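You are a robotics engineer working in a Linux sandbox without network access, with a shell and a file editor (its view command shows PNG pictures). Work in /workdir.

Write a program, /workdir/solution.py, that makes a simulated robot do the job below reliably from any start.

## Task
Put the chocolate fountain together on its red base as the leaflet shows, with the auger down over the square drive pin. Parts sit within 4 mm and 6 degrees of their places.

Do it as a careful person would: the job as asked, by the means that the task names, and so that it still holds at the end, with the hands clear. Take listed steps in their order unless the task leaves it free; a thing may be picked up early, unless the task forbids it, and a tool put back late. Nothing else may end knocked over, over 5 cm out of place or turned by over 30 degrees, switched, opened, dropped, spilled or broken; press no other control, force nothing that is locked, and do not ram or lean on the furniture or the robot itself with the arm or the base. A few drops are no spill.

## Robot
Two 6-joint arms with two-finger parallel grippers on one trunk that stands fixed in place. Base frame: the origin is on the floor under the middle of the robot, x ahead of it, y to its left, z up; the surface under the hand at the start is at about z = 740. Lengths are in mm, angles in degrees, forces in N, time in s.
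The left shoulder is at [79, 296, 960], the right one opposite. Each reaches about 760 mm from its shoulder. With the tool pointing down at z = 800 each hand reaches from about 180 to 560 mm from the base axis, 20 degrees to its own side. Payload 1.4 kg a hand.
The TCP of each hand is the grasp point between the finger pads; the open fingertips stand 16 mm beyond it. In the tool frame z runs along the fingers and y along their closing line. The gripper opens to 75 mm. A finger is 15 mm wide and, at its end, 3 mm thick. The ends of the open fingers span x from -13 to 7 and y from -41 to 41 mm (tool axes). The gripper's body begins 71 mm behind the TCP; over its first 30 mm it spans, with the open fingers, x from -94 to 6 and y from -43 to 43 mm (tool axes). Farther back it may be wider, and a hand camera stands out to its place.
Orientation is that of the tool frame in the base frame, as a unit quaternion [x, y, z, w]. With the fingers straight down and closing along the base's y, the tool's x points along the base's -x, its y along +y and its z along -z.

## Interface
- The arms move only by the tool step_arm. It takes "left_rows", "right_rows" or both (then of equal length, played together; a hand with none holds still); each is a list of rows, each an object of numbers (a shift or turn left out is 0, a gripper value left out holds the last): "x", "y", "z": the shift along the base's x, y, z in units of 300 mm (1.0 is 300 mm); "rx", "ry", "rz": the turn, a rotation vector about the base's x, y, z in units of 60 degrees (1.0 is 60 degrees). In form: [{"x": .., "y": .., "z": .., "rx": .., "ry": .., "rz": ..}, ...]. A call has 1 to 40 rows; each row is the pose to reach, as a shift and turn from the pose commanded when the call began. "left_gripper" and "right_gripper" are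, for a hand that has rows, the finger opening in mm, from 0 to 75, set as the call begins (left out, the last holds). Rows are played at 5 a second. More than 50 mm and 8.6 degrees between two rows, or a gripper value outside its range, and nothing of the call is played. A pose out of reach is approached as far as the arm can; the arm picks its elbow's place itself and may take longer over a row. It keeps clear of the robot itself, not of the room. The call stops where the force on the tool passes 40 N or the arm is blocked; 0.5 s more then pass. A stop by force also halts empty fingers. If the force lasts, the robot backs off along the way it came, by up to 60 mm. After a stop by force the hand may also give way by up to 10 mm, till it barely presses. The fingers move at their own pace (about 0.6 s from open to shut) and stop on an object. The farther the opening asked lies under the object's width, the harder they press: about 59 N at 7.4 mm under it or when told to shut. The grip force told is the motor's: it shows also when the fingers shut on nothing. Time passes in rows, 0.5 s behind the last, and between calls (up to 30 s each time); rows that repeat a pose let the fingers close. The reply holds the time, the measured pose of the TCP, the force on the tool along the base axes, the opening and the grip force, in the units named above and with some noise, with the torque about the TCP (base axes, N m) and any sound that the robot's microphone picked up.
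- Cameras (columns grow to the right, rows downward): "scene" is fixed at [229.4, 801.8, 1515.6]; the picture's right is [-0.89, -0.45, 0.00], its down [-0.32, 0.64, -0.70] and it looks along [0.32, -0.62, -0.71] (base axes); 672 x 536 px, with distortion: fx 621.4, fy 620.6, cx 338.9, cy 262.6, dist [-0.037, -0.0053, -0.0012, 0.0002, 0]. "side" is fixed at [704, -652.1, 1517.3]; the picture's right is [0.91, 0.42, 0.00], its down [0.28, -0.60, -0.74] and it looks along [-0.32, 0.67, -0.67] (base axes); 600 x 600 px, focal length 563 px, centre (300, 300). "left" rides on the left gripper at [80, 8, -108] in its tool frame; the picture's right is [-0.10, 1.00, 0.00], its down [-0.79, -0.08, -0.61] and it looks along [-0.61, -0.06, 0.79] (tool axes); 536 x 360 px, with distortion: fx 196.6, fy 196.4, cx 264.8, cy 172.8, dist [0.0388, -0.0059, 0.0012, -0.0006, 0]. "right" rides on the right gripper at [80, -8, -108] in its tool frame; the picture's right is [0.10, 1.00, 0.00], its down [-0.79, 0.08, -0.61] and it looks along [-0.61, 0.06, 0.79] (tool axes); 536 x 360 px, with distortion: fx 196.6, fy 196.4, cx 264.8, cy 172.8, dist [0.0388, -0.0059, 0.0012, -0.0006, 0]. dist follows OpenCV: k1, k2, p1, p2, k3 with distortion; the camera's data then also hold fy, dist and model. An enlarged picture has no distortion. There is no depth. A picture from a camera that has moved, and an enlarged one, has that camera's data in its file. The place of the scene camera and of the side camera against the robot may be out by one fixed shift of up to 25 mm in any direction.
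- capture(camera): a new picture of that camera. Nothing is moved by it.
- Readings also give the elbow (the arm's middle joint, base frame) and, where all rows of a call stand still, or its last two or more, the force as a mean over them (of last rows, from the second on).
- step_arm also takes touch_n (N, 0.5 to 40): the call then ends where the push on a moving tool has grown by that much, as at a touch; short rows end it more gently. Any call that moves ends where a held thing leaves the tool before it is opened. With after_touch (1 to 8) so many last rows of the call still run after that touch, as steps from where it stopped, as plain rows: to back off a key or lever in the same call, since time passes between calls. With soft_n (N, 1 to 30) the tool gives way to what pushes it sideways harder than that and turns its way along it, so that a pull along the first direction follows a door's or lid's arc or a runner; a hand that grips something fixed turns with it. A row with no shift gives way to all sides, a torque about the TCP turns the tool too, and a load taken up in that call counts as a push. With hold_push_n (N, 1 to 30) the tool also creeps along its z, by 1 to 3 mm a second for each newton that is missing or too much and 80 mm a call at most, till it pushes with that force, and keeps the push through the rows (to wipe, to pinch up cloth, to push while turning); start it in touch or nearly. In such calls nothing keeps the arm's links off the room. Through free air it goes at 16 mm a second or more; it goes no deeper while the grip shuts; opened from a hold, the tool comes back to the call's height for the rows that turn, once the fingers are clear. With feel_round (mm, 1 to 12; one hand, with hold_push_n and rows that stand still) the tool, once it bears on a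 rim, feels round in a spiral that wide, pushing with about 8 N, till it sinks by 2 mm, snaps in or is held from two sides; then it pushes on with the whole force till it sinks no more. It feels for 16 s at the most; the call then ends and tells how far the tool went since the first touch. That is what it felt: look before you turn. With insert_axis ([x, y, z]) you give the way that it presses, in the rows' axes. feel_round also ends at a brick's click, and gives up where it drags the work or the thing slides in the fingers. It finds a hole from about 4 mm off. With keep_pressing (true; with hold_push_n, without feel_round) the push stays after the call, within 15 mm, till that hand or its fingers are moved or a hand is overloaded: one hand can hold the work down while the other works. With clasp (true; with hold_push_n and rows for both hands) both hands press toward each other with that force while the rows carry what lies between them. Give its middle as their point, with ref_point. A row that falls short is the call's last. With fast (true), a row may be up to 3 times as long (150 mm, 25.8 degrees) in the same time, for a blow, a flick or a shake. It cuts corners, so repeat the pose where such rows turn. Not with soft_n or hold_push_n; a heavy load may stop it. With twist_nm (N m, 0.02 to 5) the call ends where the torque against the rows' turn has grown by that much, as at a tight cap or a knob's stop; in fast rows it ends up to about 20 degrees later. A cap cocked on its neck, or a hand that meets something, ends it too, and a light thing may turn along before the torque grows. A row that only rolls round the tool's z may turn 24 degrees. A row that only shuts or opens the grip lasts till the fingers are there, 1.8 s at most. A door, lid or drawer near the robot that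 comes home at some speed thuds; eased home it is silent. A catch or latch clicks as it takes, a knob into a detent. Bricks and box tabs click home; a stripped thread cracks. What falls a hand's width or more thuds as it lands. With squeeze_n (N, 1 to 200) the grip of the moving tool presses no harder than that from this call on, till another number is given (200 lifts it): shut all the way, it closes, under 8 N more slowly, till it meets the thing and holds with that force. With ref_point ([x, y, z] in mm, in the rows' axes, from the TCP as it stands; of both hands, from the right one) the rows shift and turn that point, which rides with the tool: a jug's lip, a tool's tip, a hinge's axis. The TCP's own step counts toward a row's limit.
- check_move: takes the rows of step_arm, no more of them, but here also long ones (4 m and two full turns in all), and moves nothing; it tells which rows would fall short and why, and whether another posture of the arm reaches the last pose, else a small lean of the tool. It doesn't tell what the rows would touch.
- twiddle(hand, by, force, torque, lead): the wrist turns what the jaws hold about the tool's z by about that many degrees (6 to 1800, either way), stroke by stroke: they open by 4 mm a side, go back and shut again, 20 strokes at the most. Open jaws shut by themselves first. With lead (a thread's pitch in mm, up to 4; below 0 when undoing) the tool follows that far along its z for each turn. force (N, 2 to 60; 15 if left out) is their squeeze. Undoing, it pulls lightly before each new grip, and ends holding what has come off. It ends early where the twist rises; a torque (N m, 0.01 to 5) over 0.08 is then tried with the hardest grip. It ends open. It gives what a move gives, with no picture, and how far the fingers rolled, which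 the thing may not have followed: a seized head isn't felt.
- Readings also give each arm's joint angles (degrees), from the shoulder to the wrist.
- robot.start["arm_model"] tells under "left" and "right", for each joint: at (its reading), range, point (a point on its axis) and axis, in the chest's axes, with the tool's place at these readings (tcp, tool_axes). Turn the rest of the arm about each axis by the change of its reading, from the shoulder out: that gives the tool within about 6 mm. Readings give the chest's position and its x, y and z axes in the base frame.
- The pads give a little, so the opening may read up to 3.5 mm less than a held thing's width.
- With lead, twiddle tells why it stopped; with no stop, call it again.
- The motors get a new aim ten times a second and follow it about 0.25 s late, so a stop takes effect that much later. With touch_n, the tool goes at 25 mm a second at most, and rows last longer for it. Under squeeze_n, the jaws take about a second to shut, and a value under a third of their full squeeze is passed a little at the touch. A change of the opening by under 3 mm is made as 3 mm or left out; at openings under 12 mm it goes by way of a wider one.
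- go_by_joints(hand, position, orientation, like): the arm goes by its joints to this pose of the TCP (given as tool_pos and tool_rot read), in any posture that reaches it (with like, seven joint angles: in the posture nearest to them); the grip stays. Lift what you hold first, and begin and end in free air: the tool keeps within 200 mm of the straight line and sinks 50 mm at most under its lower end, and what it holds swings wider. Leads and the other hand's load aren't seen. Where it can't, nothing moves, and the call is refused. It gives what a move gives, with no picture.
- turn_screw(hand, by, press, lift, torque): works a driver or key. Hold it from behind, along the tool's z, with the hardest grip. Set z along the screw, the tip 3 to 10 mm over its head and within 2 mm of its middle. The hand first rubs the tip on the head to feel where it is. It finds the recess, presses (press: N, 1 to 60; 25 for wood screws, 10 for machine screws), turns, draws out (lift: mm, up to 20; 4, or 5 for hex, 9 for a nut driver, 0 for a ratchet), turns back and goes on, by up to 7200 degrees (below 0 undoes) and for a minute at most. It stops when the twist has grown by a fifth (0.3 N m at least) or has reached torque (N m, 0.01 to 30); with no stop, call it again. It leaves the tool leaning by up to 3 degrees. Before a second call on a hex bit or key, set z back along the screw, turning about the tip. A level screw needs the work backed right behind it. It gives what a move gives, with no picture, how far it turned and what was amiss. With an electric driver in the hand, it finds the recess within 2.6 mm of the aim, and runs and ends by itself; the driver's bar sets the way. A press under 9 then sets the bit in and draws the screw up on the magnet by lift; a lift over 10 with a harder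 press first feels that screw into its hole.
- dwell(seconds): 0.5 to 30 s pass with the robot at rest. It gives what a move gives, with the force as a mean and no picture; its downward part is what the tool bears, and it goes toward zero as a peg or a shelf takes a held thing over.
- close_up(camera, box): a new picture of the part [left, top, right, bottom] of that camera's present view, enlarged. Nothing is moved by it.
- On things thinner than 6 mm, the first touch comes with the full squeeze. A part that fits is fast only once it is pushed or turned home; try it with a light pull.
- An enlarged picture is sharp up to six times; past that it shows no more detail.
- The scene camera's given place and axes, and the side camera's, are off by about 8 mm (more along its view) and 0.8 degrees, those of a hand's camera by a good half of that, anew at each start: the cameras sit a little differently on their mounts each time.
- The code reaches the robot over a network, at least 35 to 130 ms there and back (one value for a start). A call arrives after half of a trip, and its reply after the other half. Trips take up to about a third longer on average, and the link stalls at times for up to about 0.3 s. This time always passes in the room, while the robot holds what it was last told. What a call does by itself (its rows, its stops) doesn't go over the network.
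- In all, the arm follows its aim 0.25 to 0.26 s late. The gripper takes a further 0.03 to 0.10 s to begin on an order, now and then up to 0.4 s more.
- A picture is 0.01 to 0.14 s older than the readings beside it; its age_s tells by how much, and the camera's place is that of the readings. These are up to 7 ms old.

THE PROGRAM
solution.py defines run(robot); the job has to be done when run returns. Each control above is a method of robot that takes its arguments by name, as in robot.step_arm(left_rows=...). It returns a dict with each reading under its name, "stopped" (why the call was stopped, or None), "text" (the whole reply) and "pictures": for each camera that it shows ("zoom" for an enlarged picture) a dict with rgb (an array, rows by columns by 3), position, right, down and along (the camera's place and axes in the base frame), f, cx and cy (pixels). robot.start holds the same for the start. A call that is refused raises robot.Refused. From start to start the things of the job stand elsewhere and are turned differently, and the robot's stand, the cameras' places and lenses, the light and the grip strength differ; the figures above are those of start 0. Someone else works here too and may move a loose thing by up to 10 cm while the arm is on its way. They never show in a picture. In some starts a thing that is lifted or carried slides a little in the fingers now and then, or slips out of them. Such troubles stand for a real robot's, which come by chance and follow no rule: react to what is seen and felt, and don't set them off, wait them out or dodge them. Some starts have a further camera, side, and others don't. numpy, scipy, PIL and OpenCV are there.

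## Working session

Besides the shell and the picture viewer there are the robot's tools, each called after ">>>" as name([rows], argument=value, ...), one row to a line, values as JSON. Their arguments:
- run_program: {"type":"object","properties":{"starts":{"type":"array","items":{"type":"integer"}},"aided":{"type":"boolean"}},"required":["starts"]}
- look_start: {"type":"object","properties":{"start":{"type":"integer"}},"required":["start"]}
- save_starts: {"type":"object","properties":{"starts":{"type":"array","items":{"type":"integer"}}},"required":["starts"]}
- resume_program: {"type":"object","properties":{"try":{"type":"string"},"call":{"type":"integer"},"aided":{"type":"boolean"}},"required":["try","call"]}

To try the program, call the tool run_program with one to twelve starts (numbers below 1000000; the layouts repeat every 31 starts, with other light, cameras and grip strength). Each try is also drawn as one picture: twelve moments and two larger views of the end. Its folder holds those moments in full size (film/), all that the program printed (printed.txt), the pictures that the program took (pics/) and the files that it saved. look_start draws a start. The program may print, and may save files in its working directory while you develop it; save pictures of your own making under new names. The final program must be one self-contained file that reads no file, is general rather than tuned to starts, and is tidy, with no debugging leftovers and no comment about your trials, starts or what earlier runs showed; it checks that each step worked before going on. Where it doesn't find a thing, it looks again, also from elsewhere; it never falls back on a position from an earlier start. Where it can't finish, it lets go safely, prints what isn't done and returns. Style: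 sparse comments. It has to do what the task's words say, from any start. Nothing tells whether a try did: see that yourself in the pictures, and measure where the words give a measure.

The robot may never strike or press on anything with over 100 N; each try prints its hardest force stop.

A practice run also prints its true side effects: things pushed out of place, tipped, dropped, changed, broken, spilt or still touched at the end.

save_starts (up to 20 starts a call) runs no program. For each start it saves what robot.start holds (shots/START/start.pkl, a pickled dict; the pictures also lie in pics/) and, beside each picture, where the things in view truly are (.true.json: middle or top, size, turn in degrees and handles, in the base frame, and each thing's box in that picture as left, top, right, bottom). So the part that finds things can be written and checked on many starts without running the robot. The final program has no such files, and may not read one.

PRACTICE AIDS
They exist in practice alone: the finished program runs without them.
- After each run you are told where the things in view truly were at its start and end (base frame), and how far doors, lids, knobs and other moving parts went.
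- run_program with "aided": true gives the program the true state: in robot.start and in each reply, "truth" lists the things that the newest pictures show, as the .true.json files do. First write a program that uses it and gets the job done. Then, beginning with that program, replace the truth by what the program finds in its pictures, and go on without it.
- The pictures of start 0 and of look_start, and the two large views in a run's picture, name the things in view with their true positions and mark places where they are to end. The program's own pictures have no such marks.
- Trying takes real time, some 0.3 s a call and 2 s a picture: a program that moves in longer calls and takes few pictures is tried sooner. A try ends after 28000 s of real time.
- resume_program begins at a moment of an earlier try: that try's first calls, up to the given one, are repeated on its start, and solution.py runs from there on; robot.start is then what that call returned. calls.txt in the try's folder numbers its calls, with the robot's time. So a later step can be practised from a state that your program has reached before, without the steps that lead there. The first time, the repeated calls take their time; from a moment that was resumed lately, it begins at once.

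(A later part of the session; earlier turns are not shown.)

```bash
cd /workdir; cat > dev/mont.py <<'E'
import cv2,numpy as np
def mont(ims,names=None,cols=3,size=None,out='/workdir/v/a.png',rgb=True):
    if size is None: size=(max(i.shape[1] for i in ims),max(i.shape[0] for i in ims))
    o=[]
    for k,im in enumerate(ims):
        im=np.ascontiguousarray(im[:,:,::-1] if rgb else im)
        s=min(size[0]/im.shape[1],size[1]/im.shape[0])
        if abs(s-1)>1e-3: im=cv2.resize(im,(int(im.shape[1]*s),int(im.shape[0]*s)),interpolation=cv2.INTER_AREA if s<1 else cv2.INTER_CUBIC)
        c=np.zeros((size[1],size[0],3),np.uint8); c[:im.shape[0],:im.shape[1]]=im
        if names: cv2.putText(c,str(names[k]),(4,16),0,0.5,(0,255,255),1)
        o.append(c)
    while len(o)%cols: o.append(np.zeros_like(o[0]))
    cv2.imwrite(out,np.vstack([np.hstack(o[i:i+cols]) for i in range(0,len(o),cols)]))
E
cd dev; python3 -c "
import pickle;from mont import *
L=pickle.load(open('../runs/004_start0/log.pkl','rb'))
print([(i,l['name'],round(l['pic']['f'])) for i,l in enumerate(L)])
a=[l for l in L if l['box'] is not None and l['cam'] in('left','right')]
mont([l['pic']['rgb'] for l in a],[l['name'] for l in a],4)
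a=[l for l in L if l['name'].startswith('grip')]
mont([l['pic']['rgb'] for l in a],[l['name'] for l in a],3,out='/workdir/v/b.png')
"
```

```text
[(0, 'small_fountain_tier_20_50_f', 197), (1, 'small_fountain_tier_20_50', 511), (2, 'small_fountain_tier_45_40_f', 197), (3, 'small_fountain_tier_45_40', 466), (4, 'grip_r', 1386), (5, 'grip_r2', 1786), (6, 'fountain_crown_20_50_f', 197), (7, 'fountain_crown_20_50', 735), (8, 'fountain_crown_45_40_f', 197), (9, 'fountain_crown_45_40', 670), (10, 'large_fountain_tier_20_50_f', 197), (11, 'large_fountain_tier_20_50', 395), (12, 'large_fountain_tier_45_40_f', 197), (13, 'large_fountain_tier_45_40', 360), (14, 'fountain_base_20_40_f', 197), (15, 'fountain_base_20_40', 377), (16, 'pin_f', 197), (17, 'pin', 1050), (18, 'fountain_base_50_40_f', 197), (19, 'fountain_base_50_40', 388), (20, 'pin2_f', 197), (21, 'pin2', 995), (22, 'grip_l', 1843), (23, 'grip_l2', 1282), (24, 'fountain_bowl_10_60_f', 197), (25, 'fountain_bowl_10_60', 301), (26, 'fountain_bowl_35_40_f', 197), (27, 'fountain_bowl_35_40', 280), (28, 'long_tower_tube_60_50_f', 197), (29, 'long_tower_tube_60_50', 499), (30, 'fountain_auger_65_50_f', 197), (31, 'fountain_auger_65_50', 473), (32, 'grip_l3', 1880), (33, 'grip_l4', 1167), (34, 'fingers60', 197), (35, 'fingers44', 197), (36, 'fingers36', 197), (37, 'fingers26', 197), (38, 'fingers10', 197), (39, 'fingers0', 197)]
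```

View /workdir/v/a.png

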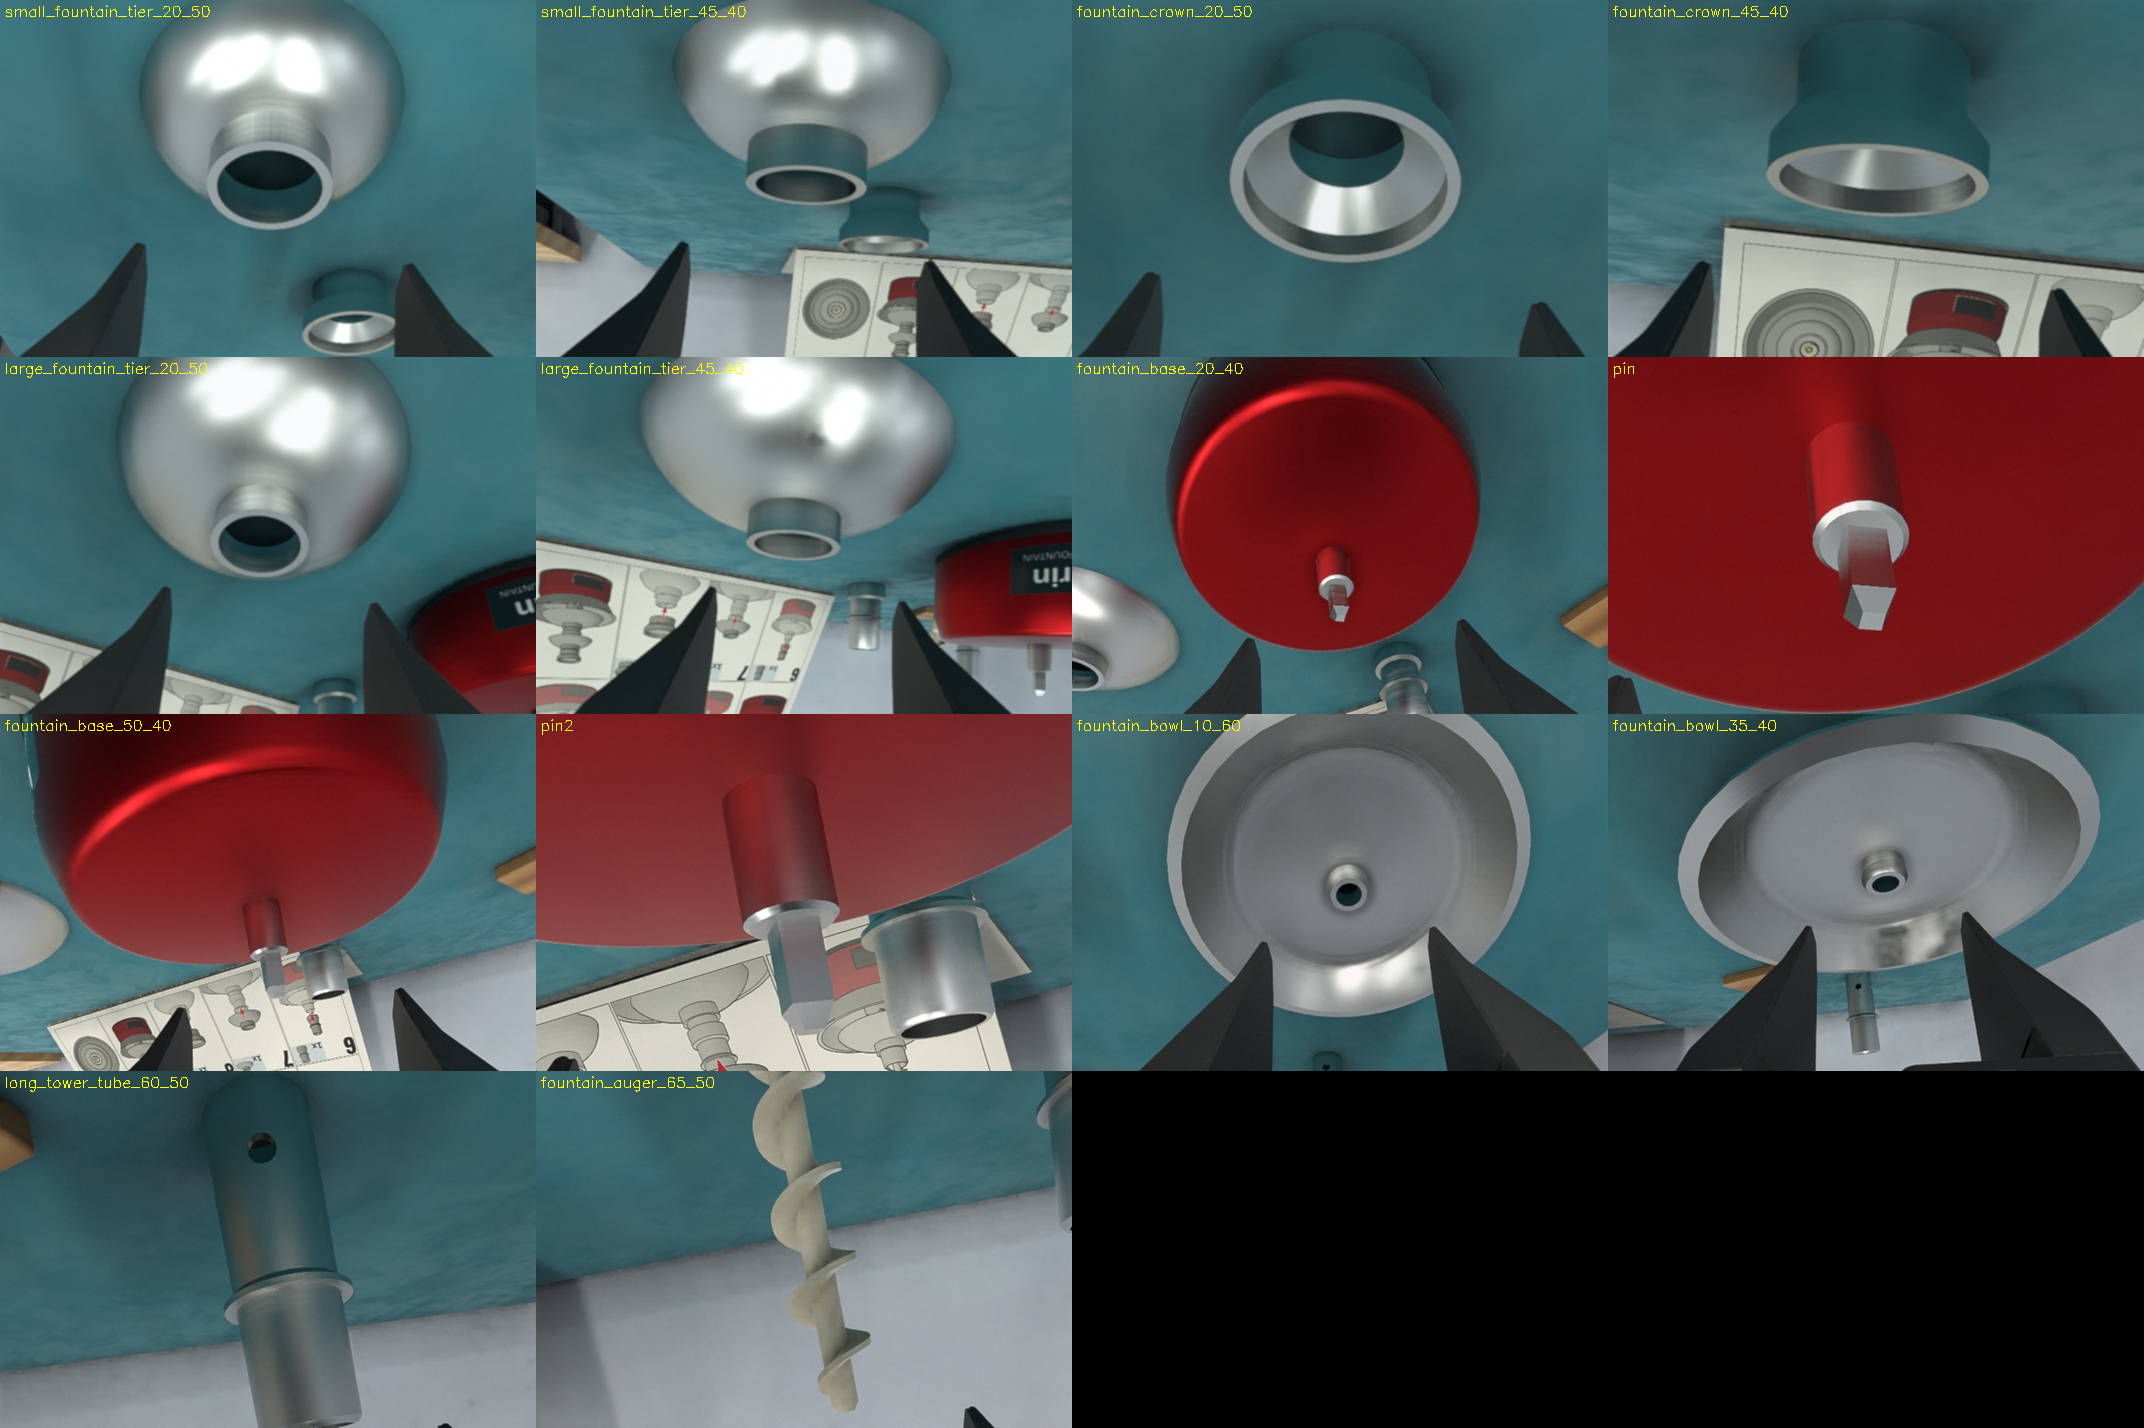

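View /workdir/v/b.png

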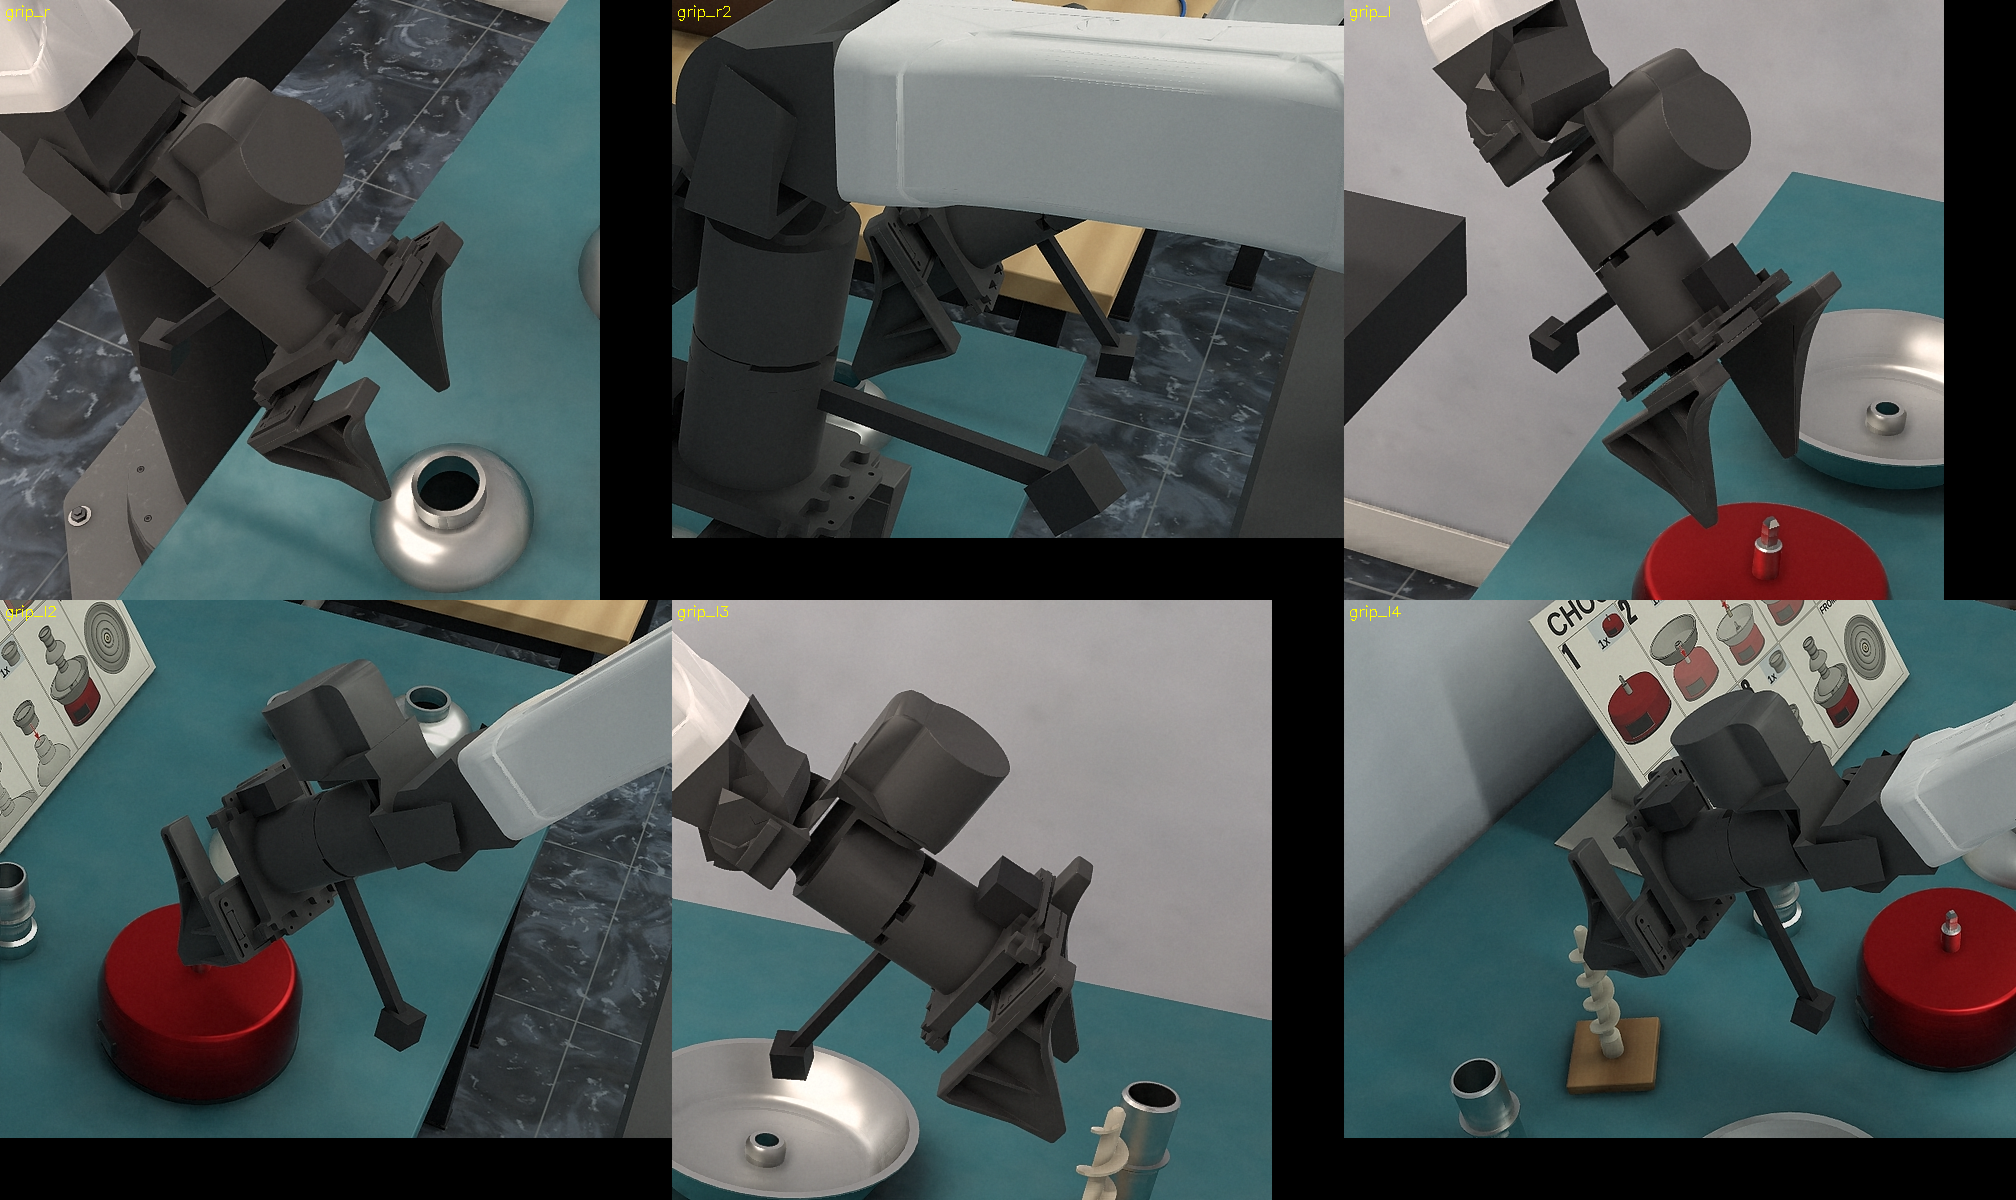

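```bash
cd /workdir/dev; cat > core0.py <<'E'
import numpy as np, cv2, pickle, json
from scipy.spatial.transform import Rotation as Rot
def rotv(v): return cv2.Rodrigues(np.asarray(v,float))[0]
def logr(R): return Rot.from_matrix(R).as_rotvec()
def unit(v): return v/np.maximum(np.linalg.norm(v,axis=-1,keepdims=True),1e-12)
class View:
    def __init__(s,pic):
        rgb=np.ascontiguousarray(pic['rgb']); s.f,s.cx,s.cy=pic['f'],pic['cx']-.5,pic['cy']-.5
        s.h,s.w=rgb.shape[:2]
        if pic.get('dist') is not None:
            K=np.array([[s.f,0,s.cx],[0,pic['fy'],s.cy],[0,0,1]]); K2=K.copy(); K2[1,1]=s.f
            mx,my=cv2.initUndistortRectifyMap(K,np.array(pic['dist'],float),None,K2,(s.w,s.h),cv2.CV_32FC1)
            rgb=cv2.remap(rgb,mx,my,cv2.INTER_CUBIC,borderMode=cv2.BORDER_REPLICATE)
        s.rgb=rgb; s.img=cv2.GaussianBlur(rgb.astype(np.float32),(0,0),0.7)
        u,_,vt=np.linalg.svd(np.array([pic['right'],pic['down'],pic['along']]).T)
        s.R=u@vt; s.p=np.array(pic['position'],float)
    def px(s,Pc): return Pc[...,:2]/np.maximum(Pc[...,2:],1e-3)*s.f+[s.cx,s.cy]
def hidden(prof,P,C):
    """points P (body frame) hidden from C by the solid of revolution"""
    a=prof; b=np.roll(prof,-1,0); D=C-P; L=np.linalg.norm(D,axis=1,keepdims=True); D=D/L
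    dr=(b-a)[:,0]; dz=(b-a)[:,1]; dz=np.where(np.abs(dz)<1e-2,1e-2,dz); k=dr/dz
    r0=a[:,0]+k*(P[:,2:]-a[:,1]); r1=k*D[:,2:]
    A=(D[:,:2]**2).sum(1,keepdims=True)-r1**2; B=(P[:,:2]*D[:,:2]).sum(1,keepdims=True)-r0*r1; Cc=(P[:,:2]**2).sum(1,keepdims=True)-r0**2
    disc=B*B-A*Cc; ok=disc>0; q=np.sqrt(np.maximum(disc,0)); A=np.where(np.abs(A)<1e-12,1e-12,A)
    hit=np.zeros(len(P),bool)
    for t in ((-B-q)/A,(-B+q)/A):
        u=(P[:,2:]+t*D[:,2:]-a[:,1])/dz
        hit|=(ok&(t>0.05)&(t<L)&(u>=0)&(u<=1)).any(1)
    return hit
def outline(prof,sharp,C,step):
    """returns points, tangents, lifted points, (vertex i, vertex j, blend)"""
    n=len(prof); d=np.roll(prof,-1,0)-prof; N=unit(np.c_[d[:,1],-d[:,0]]); rc=np.hypot(*C[:2]); pc=np.arctan2(C[1],C[0])
    out=[]
    for i in range(n):
        r,z=prof[i]
        if sharp[i] and r>0:
            m=max(8,int(2*np.pi*r/step)); ph=pc+(np.arange(m)+.5)*2*np.pi/m; c,s=np.cos(ph),np.sin(ph); nv=unit(N[i]+N[i-1])
            out.append(np.c_[r*c,r*s,z+0*c,-s,c,0*c,nv[0]*c,nv[0]*s,nv[1]+0*c,i+0*c,i+0*c,0*c])
        j=(i+1)%n
        if N[i,0]>0.05 and max(r,prof[j,0])>0:
            L=np.linalg.norm(d[i]); m=max(1,int(L/step)); u=(np.arange(m)+.5)/m; rr=r+u*d[i,0]; zz=z+u*d[i,1]
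            k=(r-N[i,1]*(C[2]-z)/N[i,0])/rc
            if abs(k)<1:
                for sg in(1,-1):
                    ph=pc+sg*np.arccos(k); c,s=np.cos(ph),np.sin(ph); P=np.c_[rr*c,rr*s,zz]; nv=np.array([N[i,0]*c,N[i,0]*s,N[i,1]])
                    out.append(np.c_[P,unit(np.cross(nv,C-P)),np.tile(nv,(m,1)),i+0*u,j+0*u,u])
    o=np.vstack(out); keep=~hidden(prof,o[:,:3]+0.25*o[:,6:9],C)
    return o[keep]
def search(v,uv,nrm,rng):
    k=np.arange(-rng-1,rng+1.01,0.5,dtype=np.float32); tan=nrm[:,::-1]*[1,-1]
    acc=0
    for t in(-2,-1,0,1,2):
        q=(uv+t*tan)[:,None]+k[None,:,None]*nrm[:,None]
        acc=acc+cv2.remap(v.img,q[...,0].astype(np.float32),q[...,1].astype(np.float32),cv2.INTER_LINEAR,borderMode=cv2.BORDER_REPLICATE)
    g=np.linalg.norm(acc[:,2:]-acc[:,:-2],axis=2)/5/np.sqrt(3); k=k[1:-1]
    a,b,c=g[:,:-2],g[:,1:-1],g[:,2:]; pk=(b>a)&(b>=c)
    off=k[1:-1]+0.25*(a-c)/np.where(pk,a-2*b+c,-1)
    return off,np.where(pk,b,0)
E
cat > prof0.py <<'E'
import numpy as np
# (r,z,sharp) counter-clockwise in the r-z plane
P={}
P['base']=[(0,0,0),(80,0,1),(80,5,1),(79,5,0),(79,30,0),(78.3,50,0),(77,62,0),(75.5,66.5,0),(73,69,0),(69,70,0),(8,70,1),(8,90.5,1),(6.5,92,1),(0,92,0)]
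P['bowl']=[(9,0,1),(76,0,0),(80,3,0),(96,37,1),(99,37,1),(99,40,1),(93,40,1),(78,6,0),(74,3,0),(14,3,1),(14,14,0),(11.5,20,1),(9,20,1)]
P['long']=[(15,0,1),(18,0,1),(18,67,1),(22,69,1),(22,70,1),(18,70,1),(18,103.5,1),(16.5,105,1),(15,105,1)]
P['short']=[(19,0,1),(22,0,1),(22,16,1),(18,20,1),(18,41,1),(22,43,1),(22,44,1),(18,44,1),(18,74.5,1),(16.5,76,1),(15,76,1),(15,14,1),(19,14,1)]
P['large']=[(67,0,0),(70,0,1),(66,7,0),(58,15,0),(48,21,0),(36,25.5,0),(22,28,1),(22,40,1),(19,40,1),(19,25,1),(47,18,0)]
P['small']=[(47,0,0),(50,0,1),(47.5,6,0),(43,12,0),(37,17.5,0),(30,21.5,0),(22,24,1),(22,36,1),(19,36,1),(19,21,1),(36,15,0)]
P['crown']=[(19,0,1),(22,0,1),(22,15,1),(28,25,1),(28,31,1),(25,31,1),(25,26,1),(15,17,1),(15,13,1),(19,13,1)]
NAMES={'fountain base':'base','fountain bowl':'bowl','long tower tube':'long','short tower tube':'short','large fountain tier':'large','small fountain tier':'small','fountain crown':'crown','fountain auger':'auger'}
E
cat > m1.py <<'E'
from core0 import *; from prof0 import *; from mont import mont
import glob
T={NAMES[t['name']]:np.array(t['centre'][:2]+[t['foot_top_z'][0]]) for t in json.load(open('../shots/0/pics/000_scene.true.json'))['things']}
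def ld(i):
    p=json.load(open(f'../runs/003_start0/pics/{i:03d}_zoom.json')); p['rgb']=cv2.imread(f'../runs/003_start0/pics/{i:03d}_zoom.png')[:,:,::-1]; return p
L=pickle.load(open('../runs/004_start0/log.pkl','rb'))
obs=[('base',ld(6)),('bowl',ld(7)),('long',ld(9)),('short',ld(10)),('large',ld(11)),('small',ld(12)),('crown',ld(13)),('long',ld(14)),('short',ld(15)),('base',ld(16)),('bowl',ld(17))]
obs+=[(n,L[i]['pic']) for n,i in [('small',1),('small',3),('crown',7),('crown',9),('large',11),('large',13),('base',15),('base',17),('base',19),('base',21),('bowl',25),('bowl',27),('long',29)]]
def model(v,prof,R,t,steppx=4):
    pr=np.array(prof,float); C=-R.T@t; o=outline(pr[:,:2],pr[:,2]>0,C,steppx*np.linalg.norm(t)/v.f)
    Pc=o[:,:3]@R.T+t; uv=v.px(Pc); tn=unit(v.px(Pc+0.01*o[:,3:6]@R.T)-uv); nr=tn[:,::-1]*[1,-1]
    k=(uv[:,0]>3)&(uv[:,0]<v.w-4)&(uv[:,1]>3)&(uv[:,1]<v.h-4)&(Pc[:,2]>10)
    return o[k],Pc[k],uv[k],nr[k]
def coarse(v,prof,R0,t0,hand):
    g=cv2.resize(v.img,None,fx=.5,fy=.5,interpolation=cv2.INTER_AREA); gx=cv2.Sobel(g,-1,1,0)/8; gy=cv2.Sobel(g,-1,0,1)/8
    best=None
    maps=[]
    for a in np.arange(8)*np.pi/8:
        m=np.linalg.norm(gx*np.cos(a)+gy*np.sin(a),axis=2); o=np.linalg.norm(-gx*np.sin(a)+gy*np.cos(a),axis=2)
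        m=np.maximum(m-1.5*o,0); m=m/(m+5); maps.append(np.pad(cv2.GaussianBlur(m,(0,0),1),80))
    for sc in ([.88,.91,.94,.97,1,1.03,1.06,1.09,1.12] if hand else [1]):
      for rx in([-6,-3,0,3,6] if hand else [0]):
       for rz in([-6,-3,0,3,6] if hand else [0]):
        R=rotv(np.radians([rx,0,rz]))@R0; c=t0+R0[:,2]*prof[-1][1]; t=c*sc-R[:,2]*prof[-1][1]
        o,Pc,uv,nr=model(v,prof,R,t,10); b=np.round(np.arctan2(nr[:,1],nr[:,0])/np.pi*8).astype(int)%8; q=np.round(uv/2).astype(int)
        S=sum(maps[k][y:y+161,x:x+161] for k,(x,y) in zip(b,q))/(len(q)+10)
        iy,ix=np.unravel_index(S.argmax(),S.shape)
        if best is None or S.max()>best[0]: best=(S.max(),R,t+np.array([ix-80,iy-80,0])*2*(c*sc)[2]/v.f)
    return best[1:]
if __name__=='__main__':
    poses=[]
    for n,p in obs:
        v=View(p); R=v.R.T; t=v.R.T@(T[n]-v.p); poses.append(coarse(v,P[n],R,t,v.h<400))
    pickle.dump(poses,open('poses0.pkl','wb'))
E
cat > m2.py <<'E'
from m1 import *
import sys
def refine(name,items,prof,free=True,sched=(5,4,3,2.5,2,1.5,1.2,1,.8,.7,.7,.7),fix=(),sp=1.0):
    prof=np.array(prof,float); p0=prof.copy(); n=len(prof); m=len(items)
    for sig in sched:
        H=np.zeros((6*m+2*n,)*2); g=np.zeros(6*m+2*n); st=[]
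        for k,it in enumerate(items):
            v,R,t=it['v'],it['R'],it['t']; o,Pc,uv,nr=model(v,prof,R,t); off,s=search(v,uv,nr,int(3*sig+1))
            w=s**2/(s**2+4)*np.sqrt(s)*np.exp(-.5*(off/sig)**2); j=w.argmax(1); i=np.arange(len(j)); d=off[i,j]; ss=s[i,j]
            w=ss**2/(ss**2+9)/(1+(d/(.7*sig))**2)**2
            a=np.c_[nr,-(nr*Pc[:,:2]).sum(1)/Pc[:,2]]*v.f/Pc[:,2:]
            J=np.zeros((len(d),6*m+2*n)); J[:,6*k:6*k+3]=a; J[:,6*k+3:6*k+6]=np.cross(Pc-t,a)
            ab=a@R; rad=unit(o[:,:2]); dr=(ab[:,:2]*rad).sum(1); dz=ab[:,2]
            for idx,bl in((o[:,9].astype(int),1-o[:,11]),(o[:,10].astype(int),o[:,11])):
                J[i,6*m+2*idx]+=dr*bl; J[i,6*m+2*idx+1]+=dz*bl
            H+=J.T@(J*w[:,None]); g+=J.T@(w*d); st.append(w.mean())
            Rn=v.R.T; e=np.cross(Rn[:,2],R[:,2]); wr=1/np.radians(5 if v.h<400 else .8)**2
            H[6*k+3:6*k+6,6*k+3:6*k+6]+=wr*np.eye(3); g[6*k+3:6*k+6]-=wr*e; H[6*k:6*k+3,6*k:6*k+3]+=np.eye(3)*1e-2
        W=np.full((n,2),1/sp**2 if free and sig<4 else 1e6)
        for i,c in fix: W[i,c]=1e6
        W[p0[:,0]==0]=1e6
        W=W.ravel(); H[6*m:,6*m:]+=np.diag(W); g[6*m:]-=W*(prof-p0)[:,:2].ravel()
        x=np.linalg.solve(H,g)
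        for k,it in enumerate(items): it['t']=it['t']+x[6*k:6*k+3]; it['R']=rotv(x[6*k+3:6*k+6])@it['R']
        prof[:,:2]+=x[6*m:].reshape(-1,2)
    sd=np.sqrt(np.diag(np.linalg.inv(H))[6*m:]).reshape(-1,2)
    print(name,' '.join(f'({r:.2f},{z:.2f}|{a:.1f},{b:.1f})' for (r,z,_),(a,b) in zip(prof,sd)),np.round(st,2))
    return prof
def draw(it,prof,crop=True):
    v=it['v']; o,Pc,uv,nr=model(v,prof,it['R'],it['t'],6); lo=np.maximum(uv.min(0)-15,0).astype(int); hi=(uv.max(0)+15).astype(int)
    im=v.rgb[lo[1]:hi[1],lo[0]:hi[0]]; k=500/max(im.shape[:2]); im=cv2.resize(im,None,fx=k,fy=k,interpolation=cv2.INTER_CUBIC); im=(255*(im/255.)**.7).astype(np.uint8)
    for q in (uv-lo+.5)*k-.5: cv2.circle(im,tuple((q*16).astype(int)),14,(255,255,0),-1,cv2.LINE_AA,4)
    return im
FIX={'base':[(1,0),(1,1)],'bowl':[(5,0),(5,1)],'long':[(3,0),(4,0),(7,1),(8,1)],'short':[(5,0),(6,0),(9,1),(10,1)],'large':[(1,0),(1,1)],'small':[(1,0),(1,1)],'crown':[(4,0),(4,1),(5,1)]}
if __name__=='__main__':
    poses=pickle.load(open('poses0.pkl','rb')); ims=[]; nm=[]
    for name in sys.argv[1:]:
        items=[dict(v=View(p),R=R,t=t) for (n,p),(R,t) in zip(obs,poses) if n==name]
        prof=refine(name,items,P[name],fix=FIX[name],sp=2)
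        ims+=[draw(it,prof) for it in items]; nm+=[name]*len(items)
    mont(ims,nm,4,(500,500))
E
time python3 m1.py; python3 m2.py base bowl
```

```text
base (0.00,0.00|0.0,0.0) (80.00,0.00|0.0,0.0) (79.98,4.05|0.1,0.2) (79.96,5.03|0.1,2.0) (79.17,29.97|0.1,2.0) (78.88,51.57|0.1,0.6) (75.46,61.47|0.7,1.9) (73.95,65.95|0.7,1.9) (72.79,68.92|0.8,1.9) (69.00,70.00|2.0,2.0) (8.04,69.58|0.0,0.2) (8.06,90.76|0.0,0.2) (7.00,91.82|0.0,0.2) (0.00,92.00|0.0,0.0) [0.37 0.33 0.55 0.55 0.51 0.66]
bowl (9.31,0.70|0.8,1.5) (76.07,-0.08|1.8,1.7) (79.56,3.20|1.2,1.8) (95.47,37.25|1.5,1.9) (98.65,38.83|0.1,0.2) (99.00,40.00|0.0,0.0) (92.55,39.98|0.0,0.0) (78.00,6.00|2.0,2.0) (74.00,3.00|2.0,2.0) (13.75,4.27|0.1,0.3) (13.87,12.06|0.2,1.1) (11.74,18.33|0.1,0.1) (8.31,18.40|0.1,0.1) [0.77 0.23 0.68 0.61]
real	0m11.056s
user	0m10.931s
sys	0m0.166s
```

View /workdir/v/a.png

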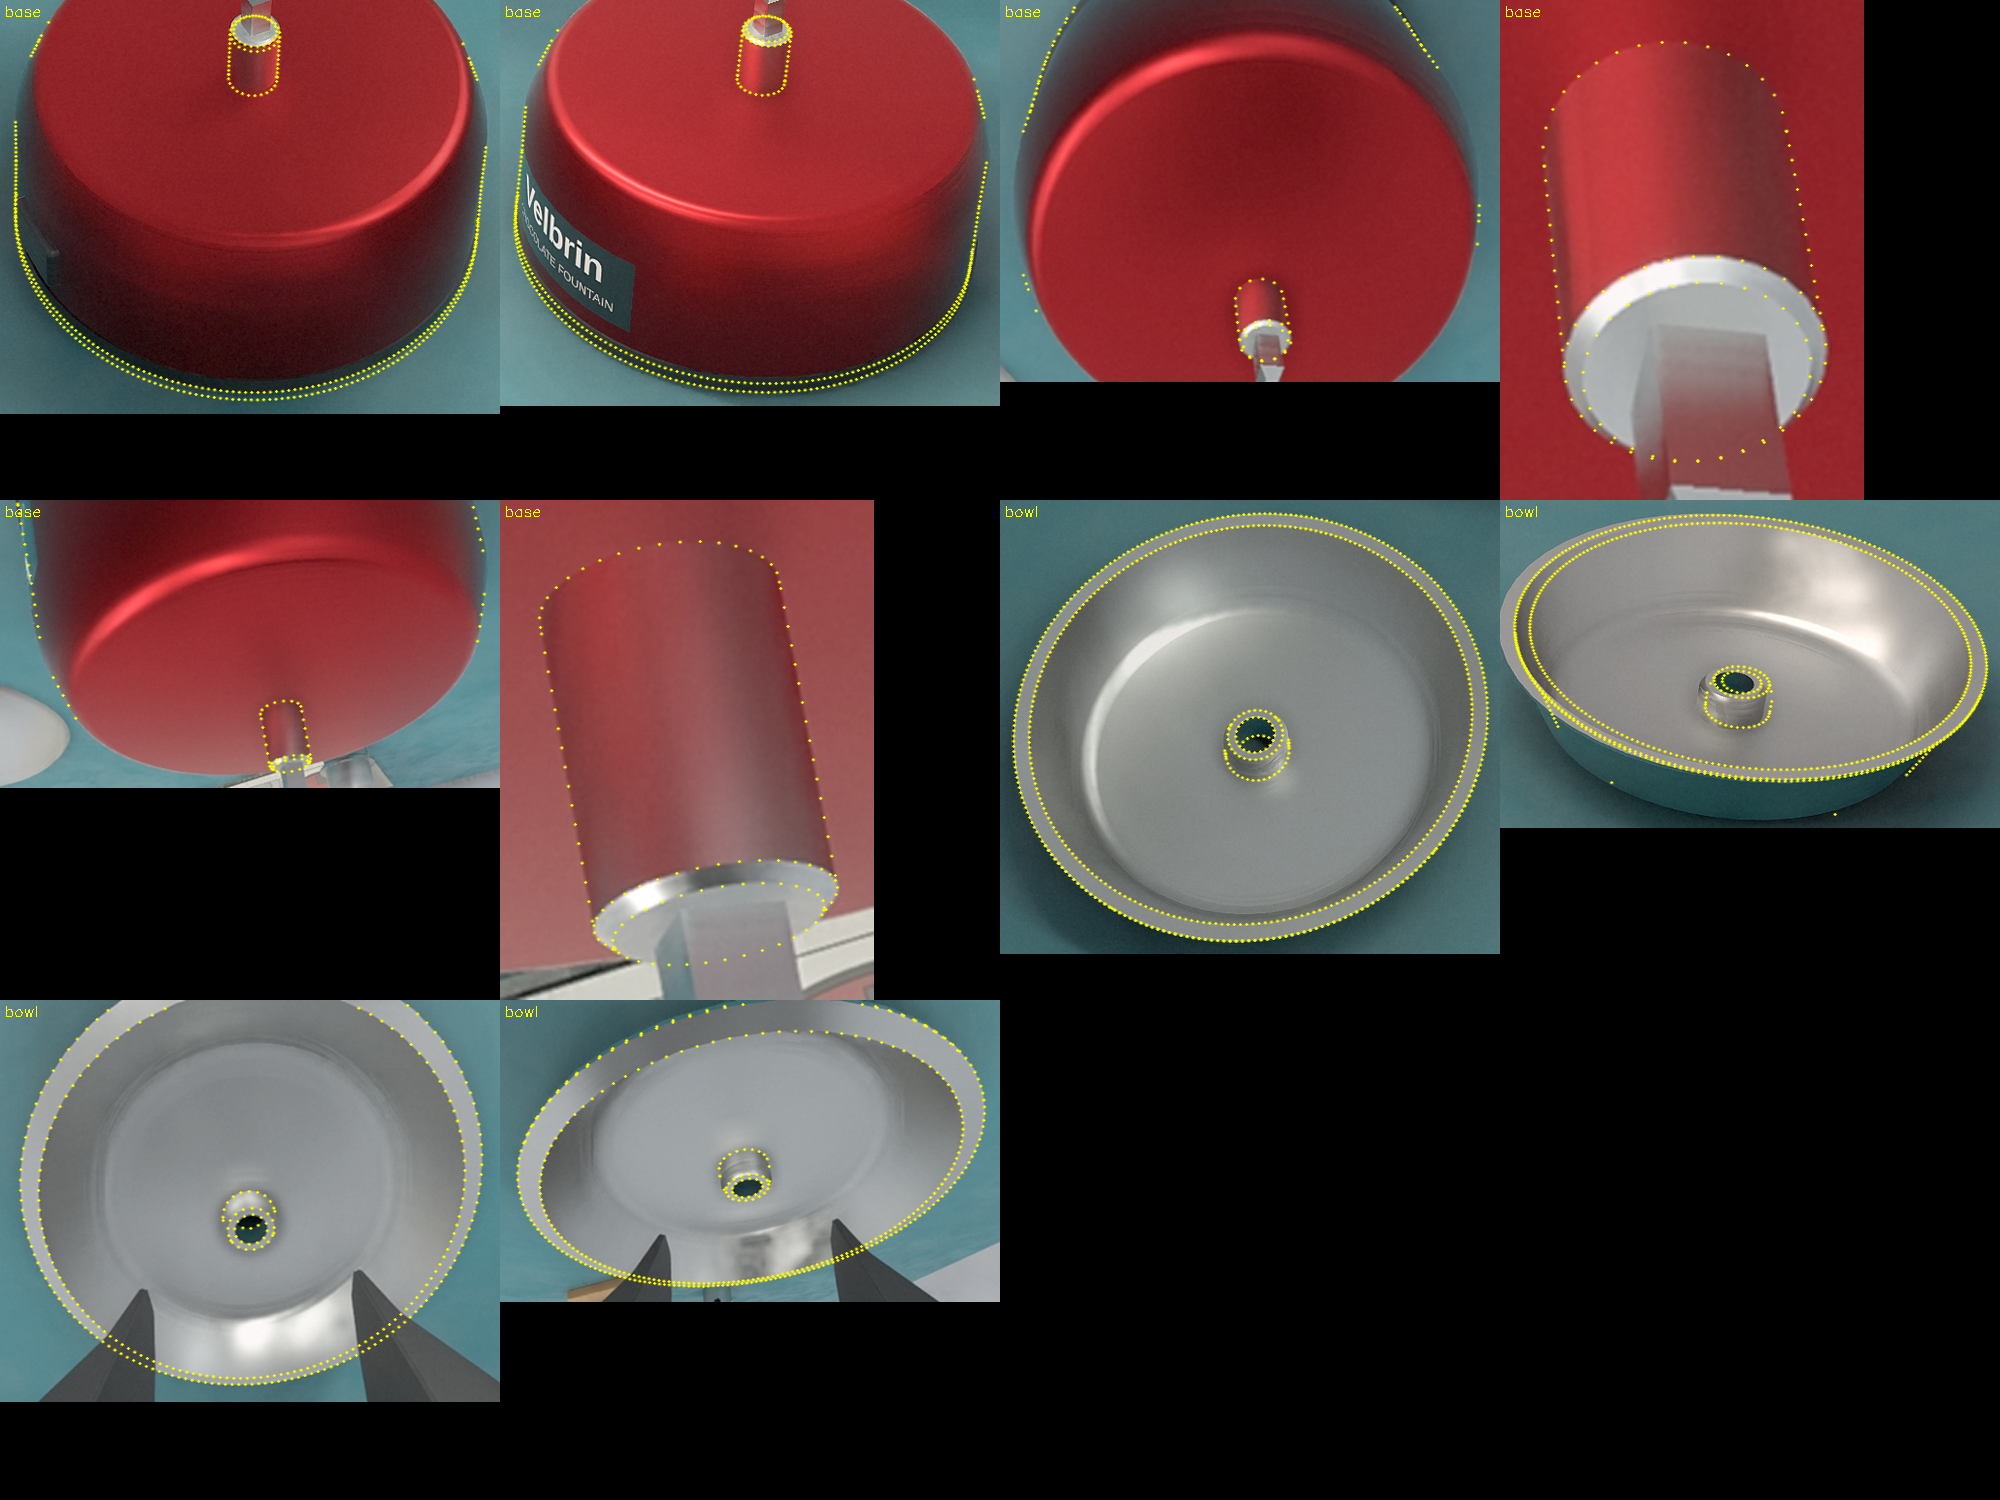

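```bash
cd /workdir/dev; python3 - <<'E'
s=open('core0.py').read()
s=s.replace("""        if sharp[i] and r>0:""","""        if r>0:""").replace("""            out.append(np.c_[r*c,r*s,z+0*c,-s,c,0*c,nv[0]*c,nv[0]*s,nv[1]+0*c,i+0*c,i+0*c,0*c])""",
"""            fa=[N[k,0]*(rc*np.cos(ph-pc)-r)+N[k,1]*(C[2]-z) for k in(i,i-1)]
            out.append(np.c_[r*c,r*s,z+0*c,-s,c,0*c,nv[0]*c,nv[0]*s,nv[1]+0*c,i+0*c,i+0*c,0*c][sharp[i]|(fa[0]*fa[1]<0)])""")
open('core0.py','w').write(s)
s=open('m1.py').read()
s=s.replace("if hand else [1])","if hand else [.96,.98,1,1.02,1.04])")
open('m1.py','w').write(s)
E
python3 - <<'E'
import re
s=open('/workdir/dev/prof0.py').read()
s=re.sub(r"P\['base'\]=.*","P['base']=[(0,0,0),(80,0,1),(80,5,1),(79.5,6,0),(79.5,30,0),(79,52,0),(77.5,58,0),(75,64,0),(72,68,0),(68,70,0),(8,70,1),(8,91,1),(7,92,1),(0,92,0)]",s)
s=re.sub(r"P\['bowl'\]=.*","P['bowl']=[(8.5,0,1),(76,0,0),(80,3,0),(99,40,1),(92.6,40,1),(78,7,0),(74,4,0),(14,4,1),(14,13,0),(11.7,18,1),(8.4,18,1)]",s)
s=s.replace("'bowl':[(5,0),(5,1)]","")
open('/workdir/dev/prof0.py','w').write(s)
s=open('/workdir/dev/m2.py').read()
s=s.replace("'bowl':[(5,0),(5,1)]","'bowl':[(3,0),(3,1),(4,1)]")
open('/workdir/dev/m2.py','w').write(s)
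E
python3 m1.py; python3 m2.py base bowl;  python3 m2.py long short large small crown
```

```text
base (0.00,0.00|0.0,0.0) (80.00,0.00|0.0,0.0) (80.13,6.30|0.1,0.1) (79.29,6.54|0.1,1.7) (78.96,29.88|0.1,1.9) (79.09,48.22|0.1,0.3) (75.70,57.20|0.6,1.8) (73.29,64.45|0.2,0.4) (71.85,66.56|0.2,0.3) (67.52,69.17|1.1,0.7) (7.98,68.47|0.0,0.2) (8.04,89.44|0.0,0.2) (7.00,90.55|0.0,0.2) (0.00,92.00|0.0,0.0) [0.63 0.6  0.61 0.64 0.6  0.25]
bowl (9.20,0.87|0.8,1.5) (76.14,-0.04|1.4,1.2) (79.21,3.19|0.8,1.3) (99.00,40.00|0.0,0.0) (92.55,40.00|0.0,0.0) (77.87,7.06|0.8,1.8) (74.00,4.00|2.0,2.0) (13.82,4.51|0.1,0.2) (13.99,13.28|0.1,0.7) (11.73,18.34|0.0,0.1) (8.29,18.41|0.1,0.1) [0.79 0.67 0.67 0.62]
long (15.00,0.00|2.0,2.0) (17.95,-0.04|0.1,0.4) (18.03,66.42|0.1,0.2) (22.00,67.97|0.0,0.2) (22.00,70.01|0.0,0.2) (18.01,70.11|0.1,0.2) (18.02,102.92|0.1,0.1) (16.52,105.00|0.1,0.0) (14.74,105.00|0.1,0.0) [0.51 0.37 0.45]
short (19.00,0.00|2.0,2.0) (21.96,-0.12|0.1,0.2) (22.00,15.93|0.0,0.2) (17.97,17.99|0.1,0.2) (18.00,41.00|0.2,2.0) (22.00,41.97|0.0,0.1) (22.00,41.98|0.0,0.1) (17.99,42.05|0.1,0.1) (17.95,74.42|0.1,0.1) (16.49,76.00|0.0,0.0) (14.67,76.00|0.0,0.0) (15.00,14.00|2.0,2.0) (19.00,14.00|2.0,2.0) [0.72 0.71]
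large (67.00,0.00|2.0,2.0) (70.00,0.00|0.0,0.0) (65.23,7.15|0.5,0.6) (57.57,14.92|0.8,0.7) (48.35,20.36|1.6,0.8) (36.07,25.66|1.8,0.9) (22.02,26.11|0.1,0.1) (22.02,40.10|0.0,0.1) (18.47,40.11|0.0,0.1) (18.78,23.52|0.2,0.3) (47.00,18.00|2.0,2.0) [0.7  0.54 0.6 ]
small (47.00,0.00|2.0,2.0) (50.00,0.00|0.0,0.0) (47.13,6.23|0.3,0.6) (42.87,11.92|1.0,1.2) (37.89,16.81|0.8,0.6) (30.06,21.47|1.7,1.0) (21.99,22.10|0.0,0.1) (22.04,36.10|0.0,0.1) (18.46,36.11|0.0,0.1) (18.61,19.80|0.1,0.3) (36.00,15.00|2.0,2.0) [0.73 0.57 0.61]
crown (18.95,1.22|0.2,0.3) (22.00,0.07|0.1,0.1) (21.90,13.97|0.2,0.3) (27.95,21.95|0.1,0.1) (28.00,31.00|0.0,0.0) (24.86,31.00|0.0,0.0) (24.91,24.06|0.0,0.1) (14.68,15.92|0.0,0.1) (14.68,15.91|0.0,0.1) (19.00,13.00|2.0,2.0) [0.77 0.65 0.53]
```

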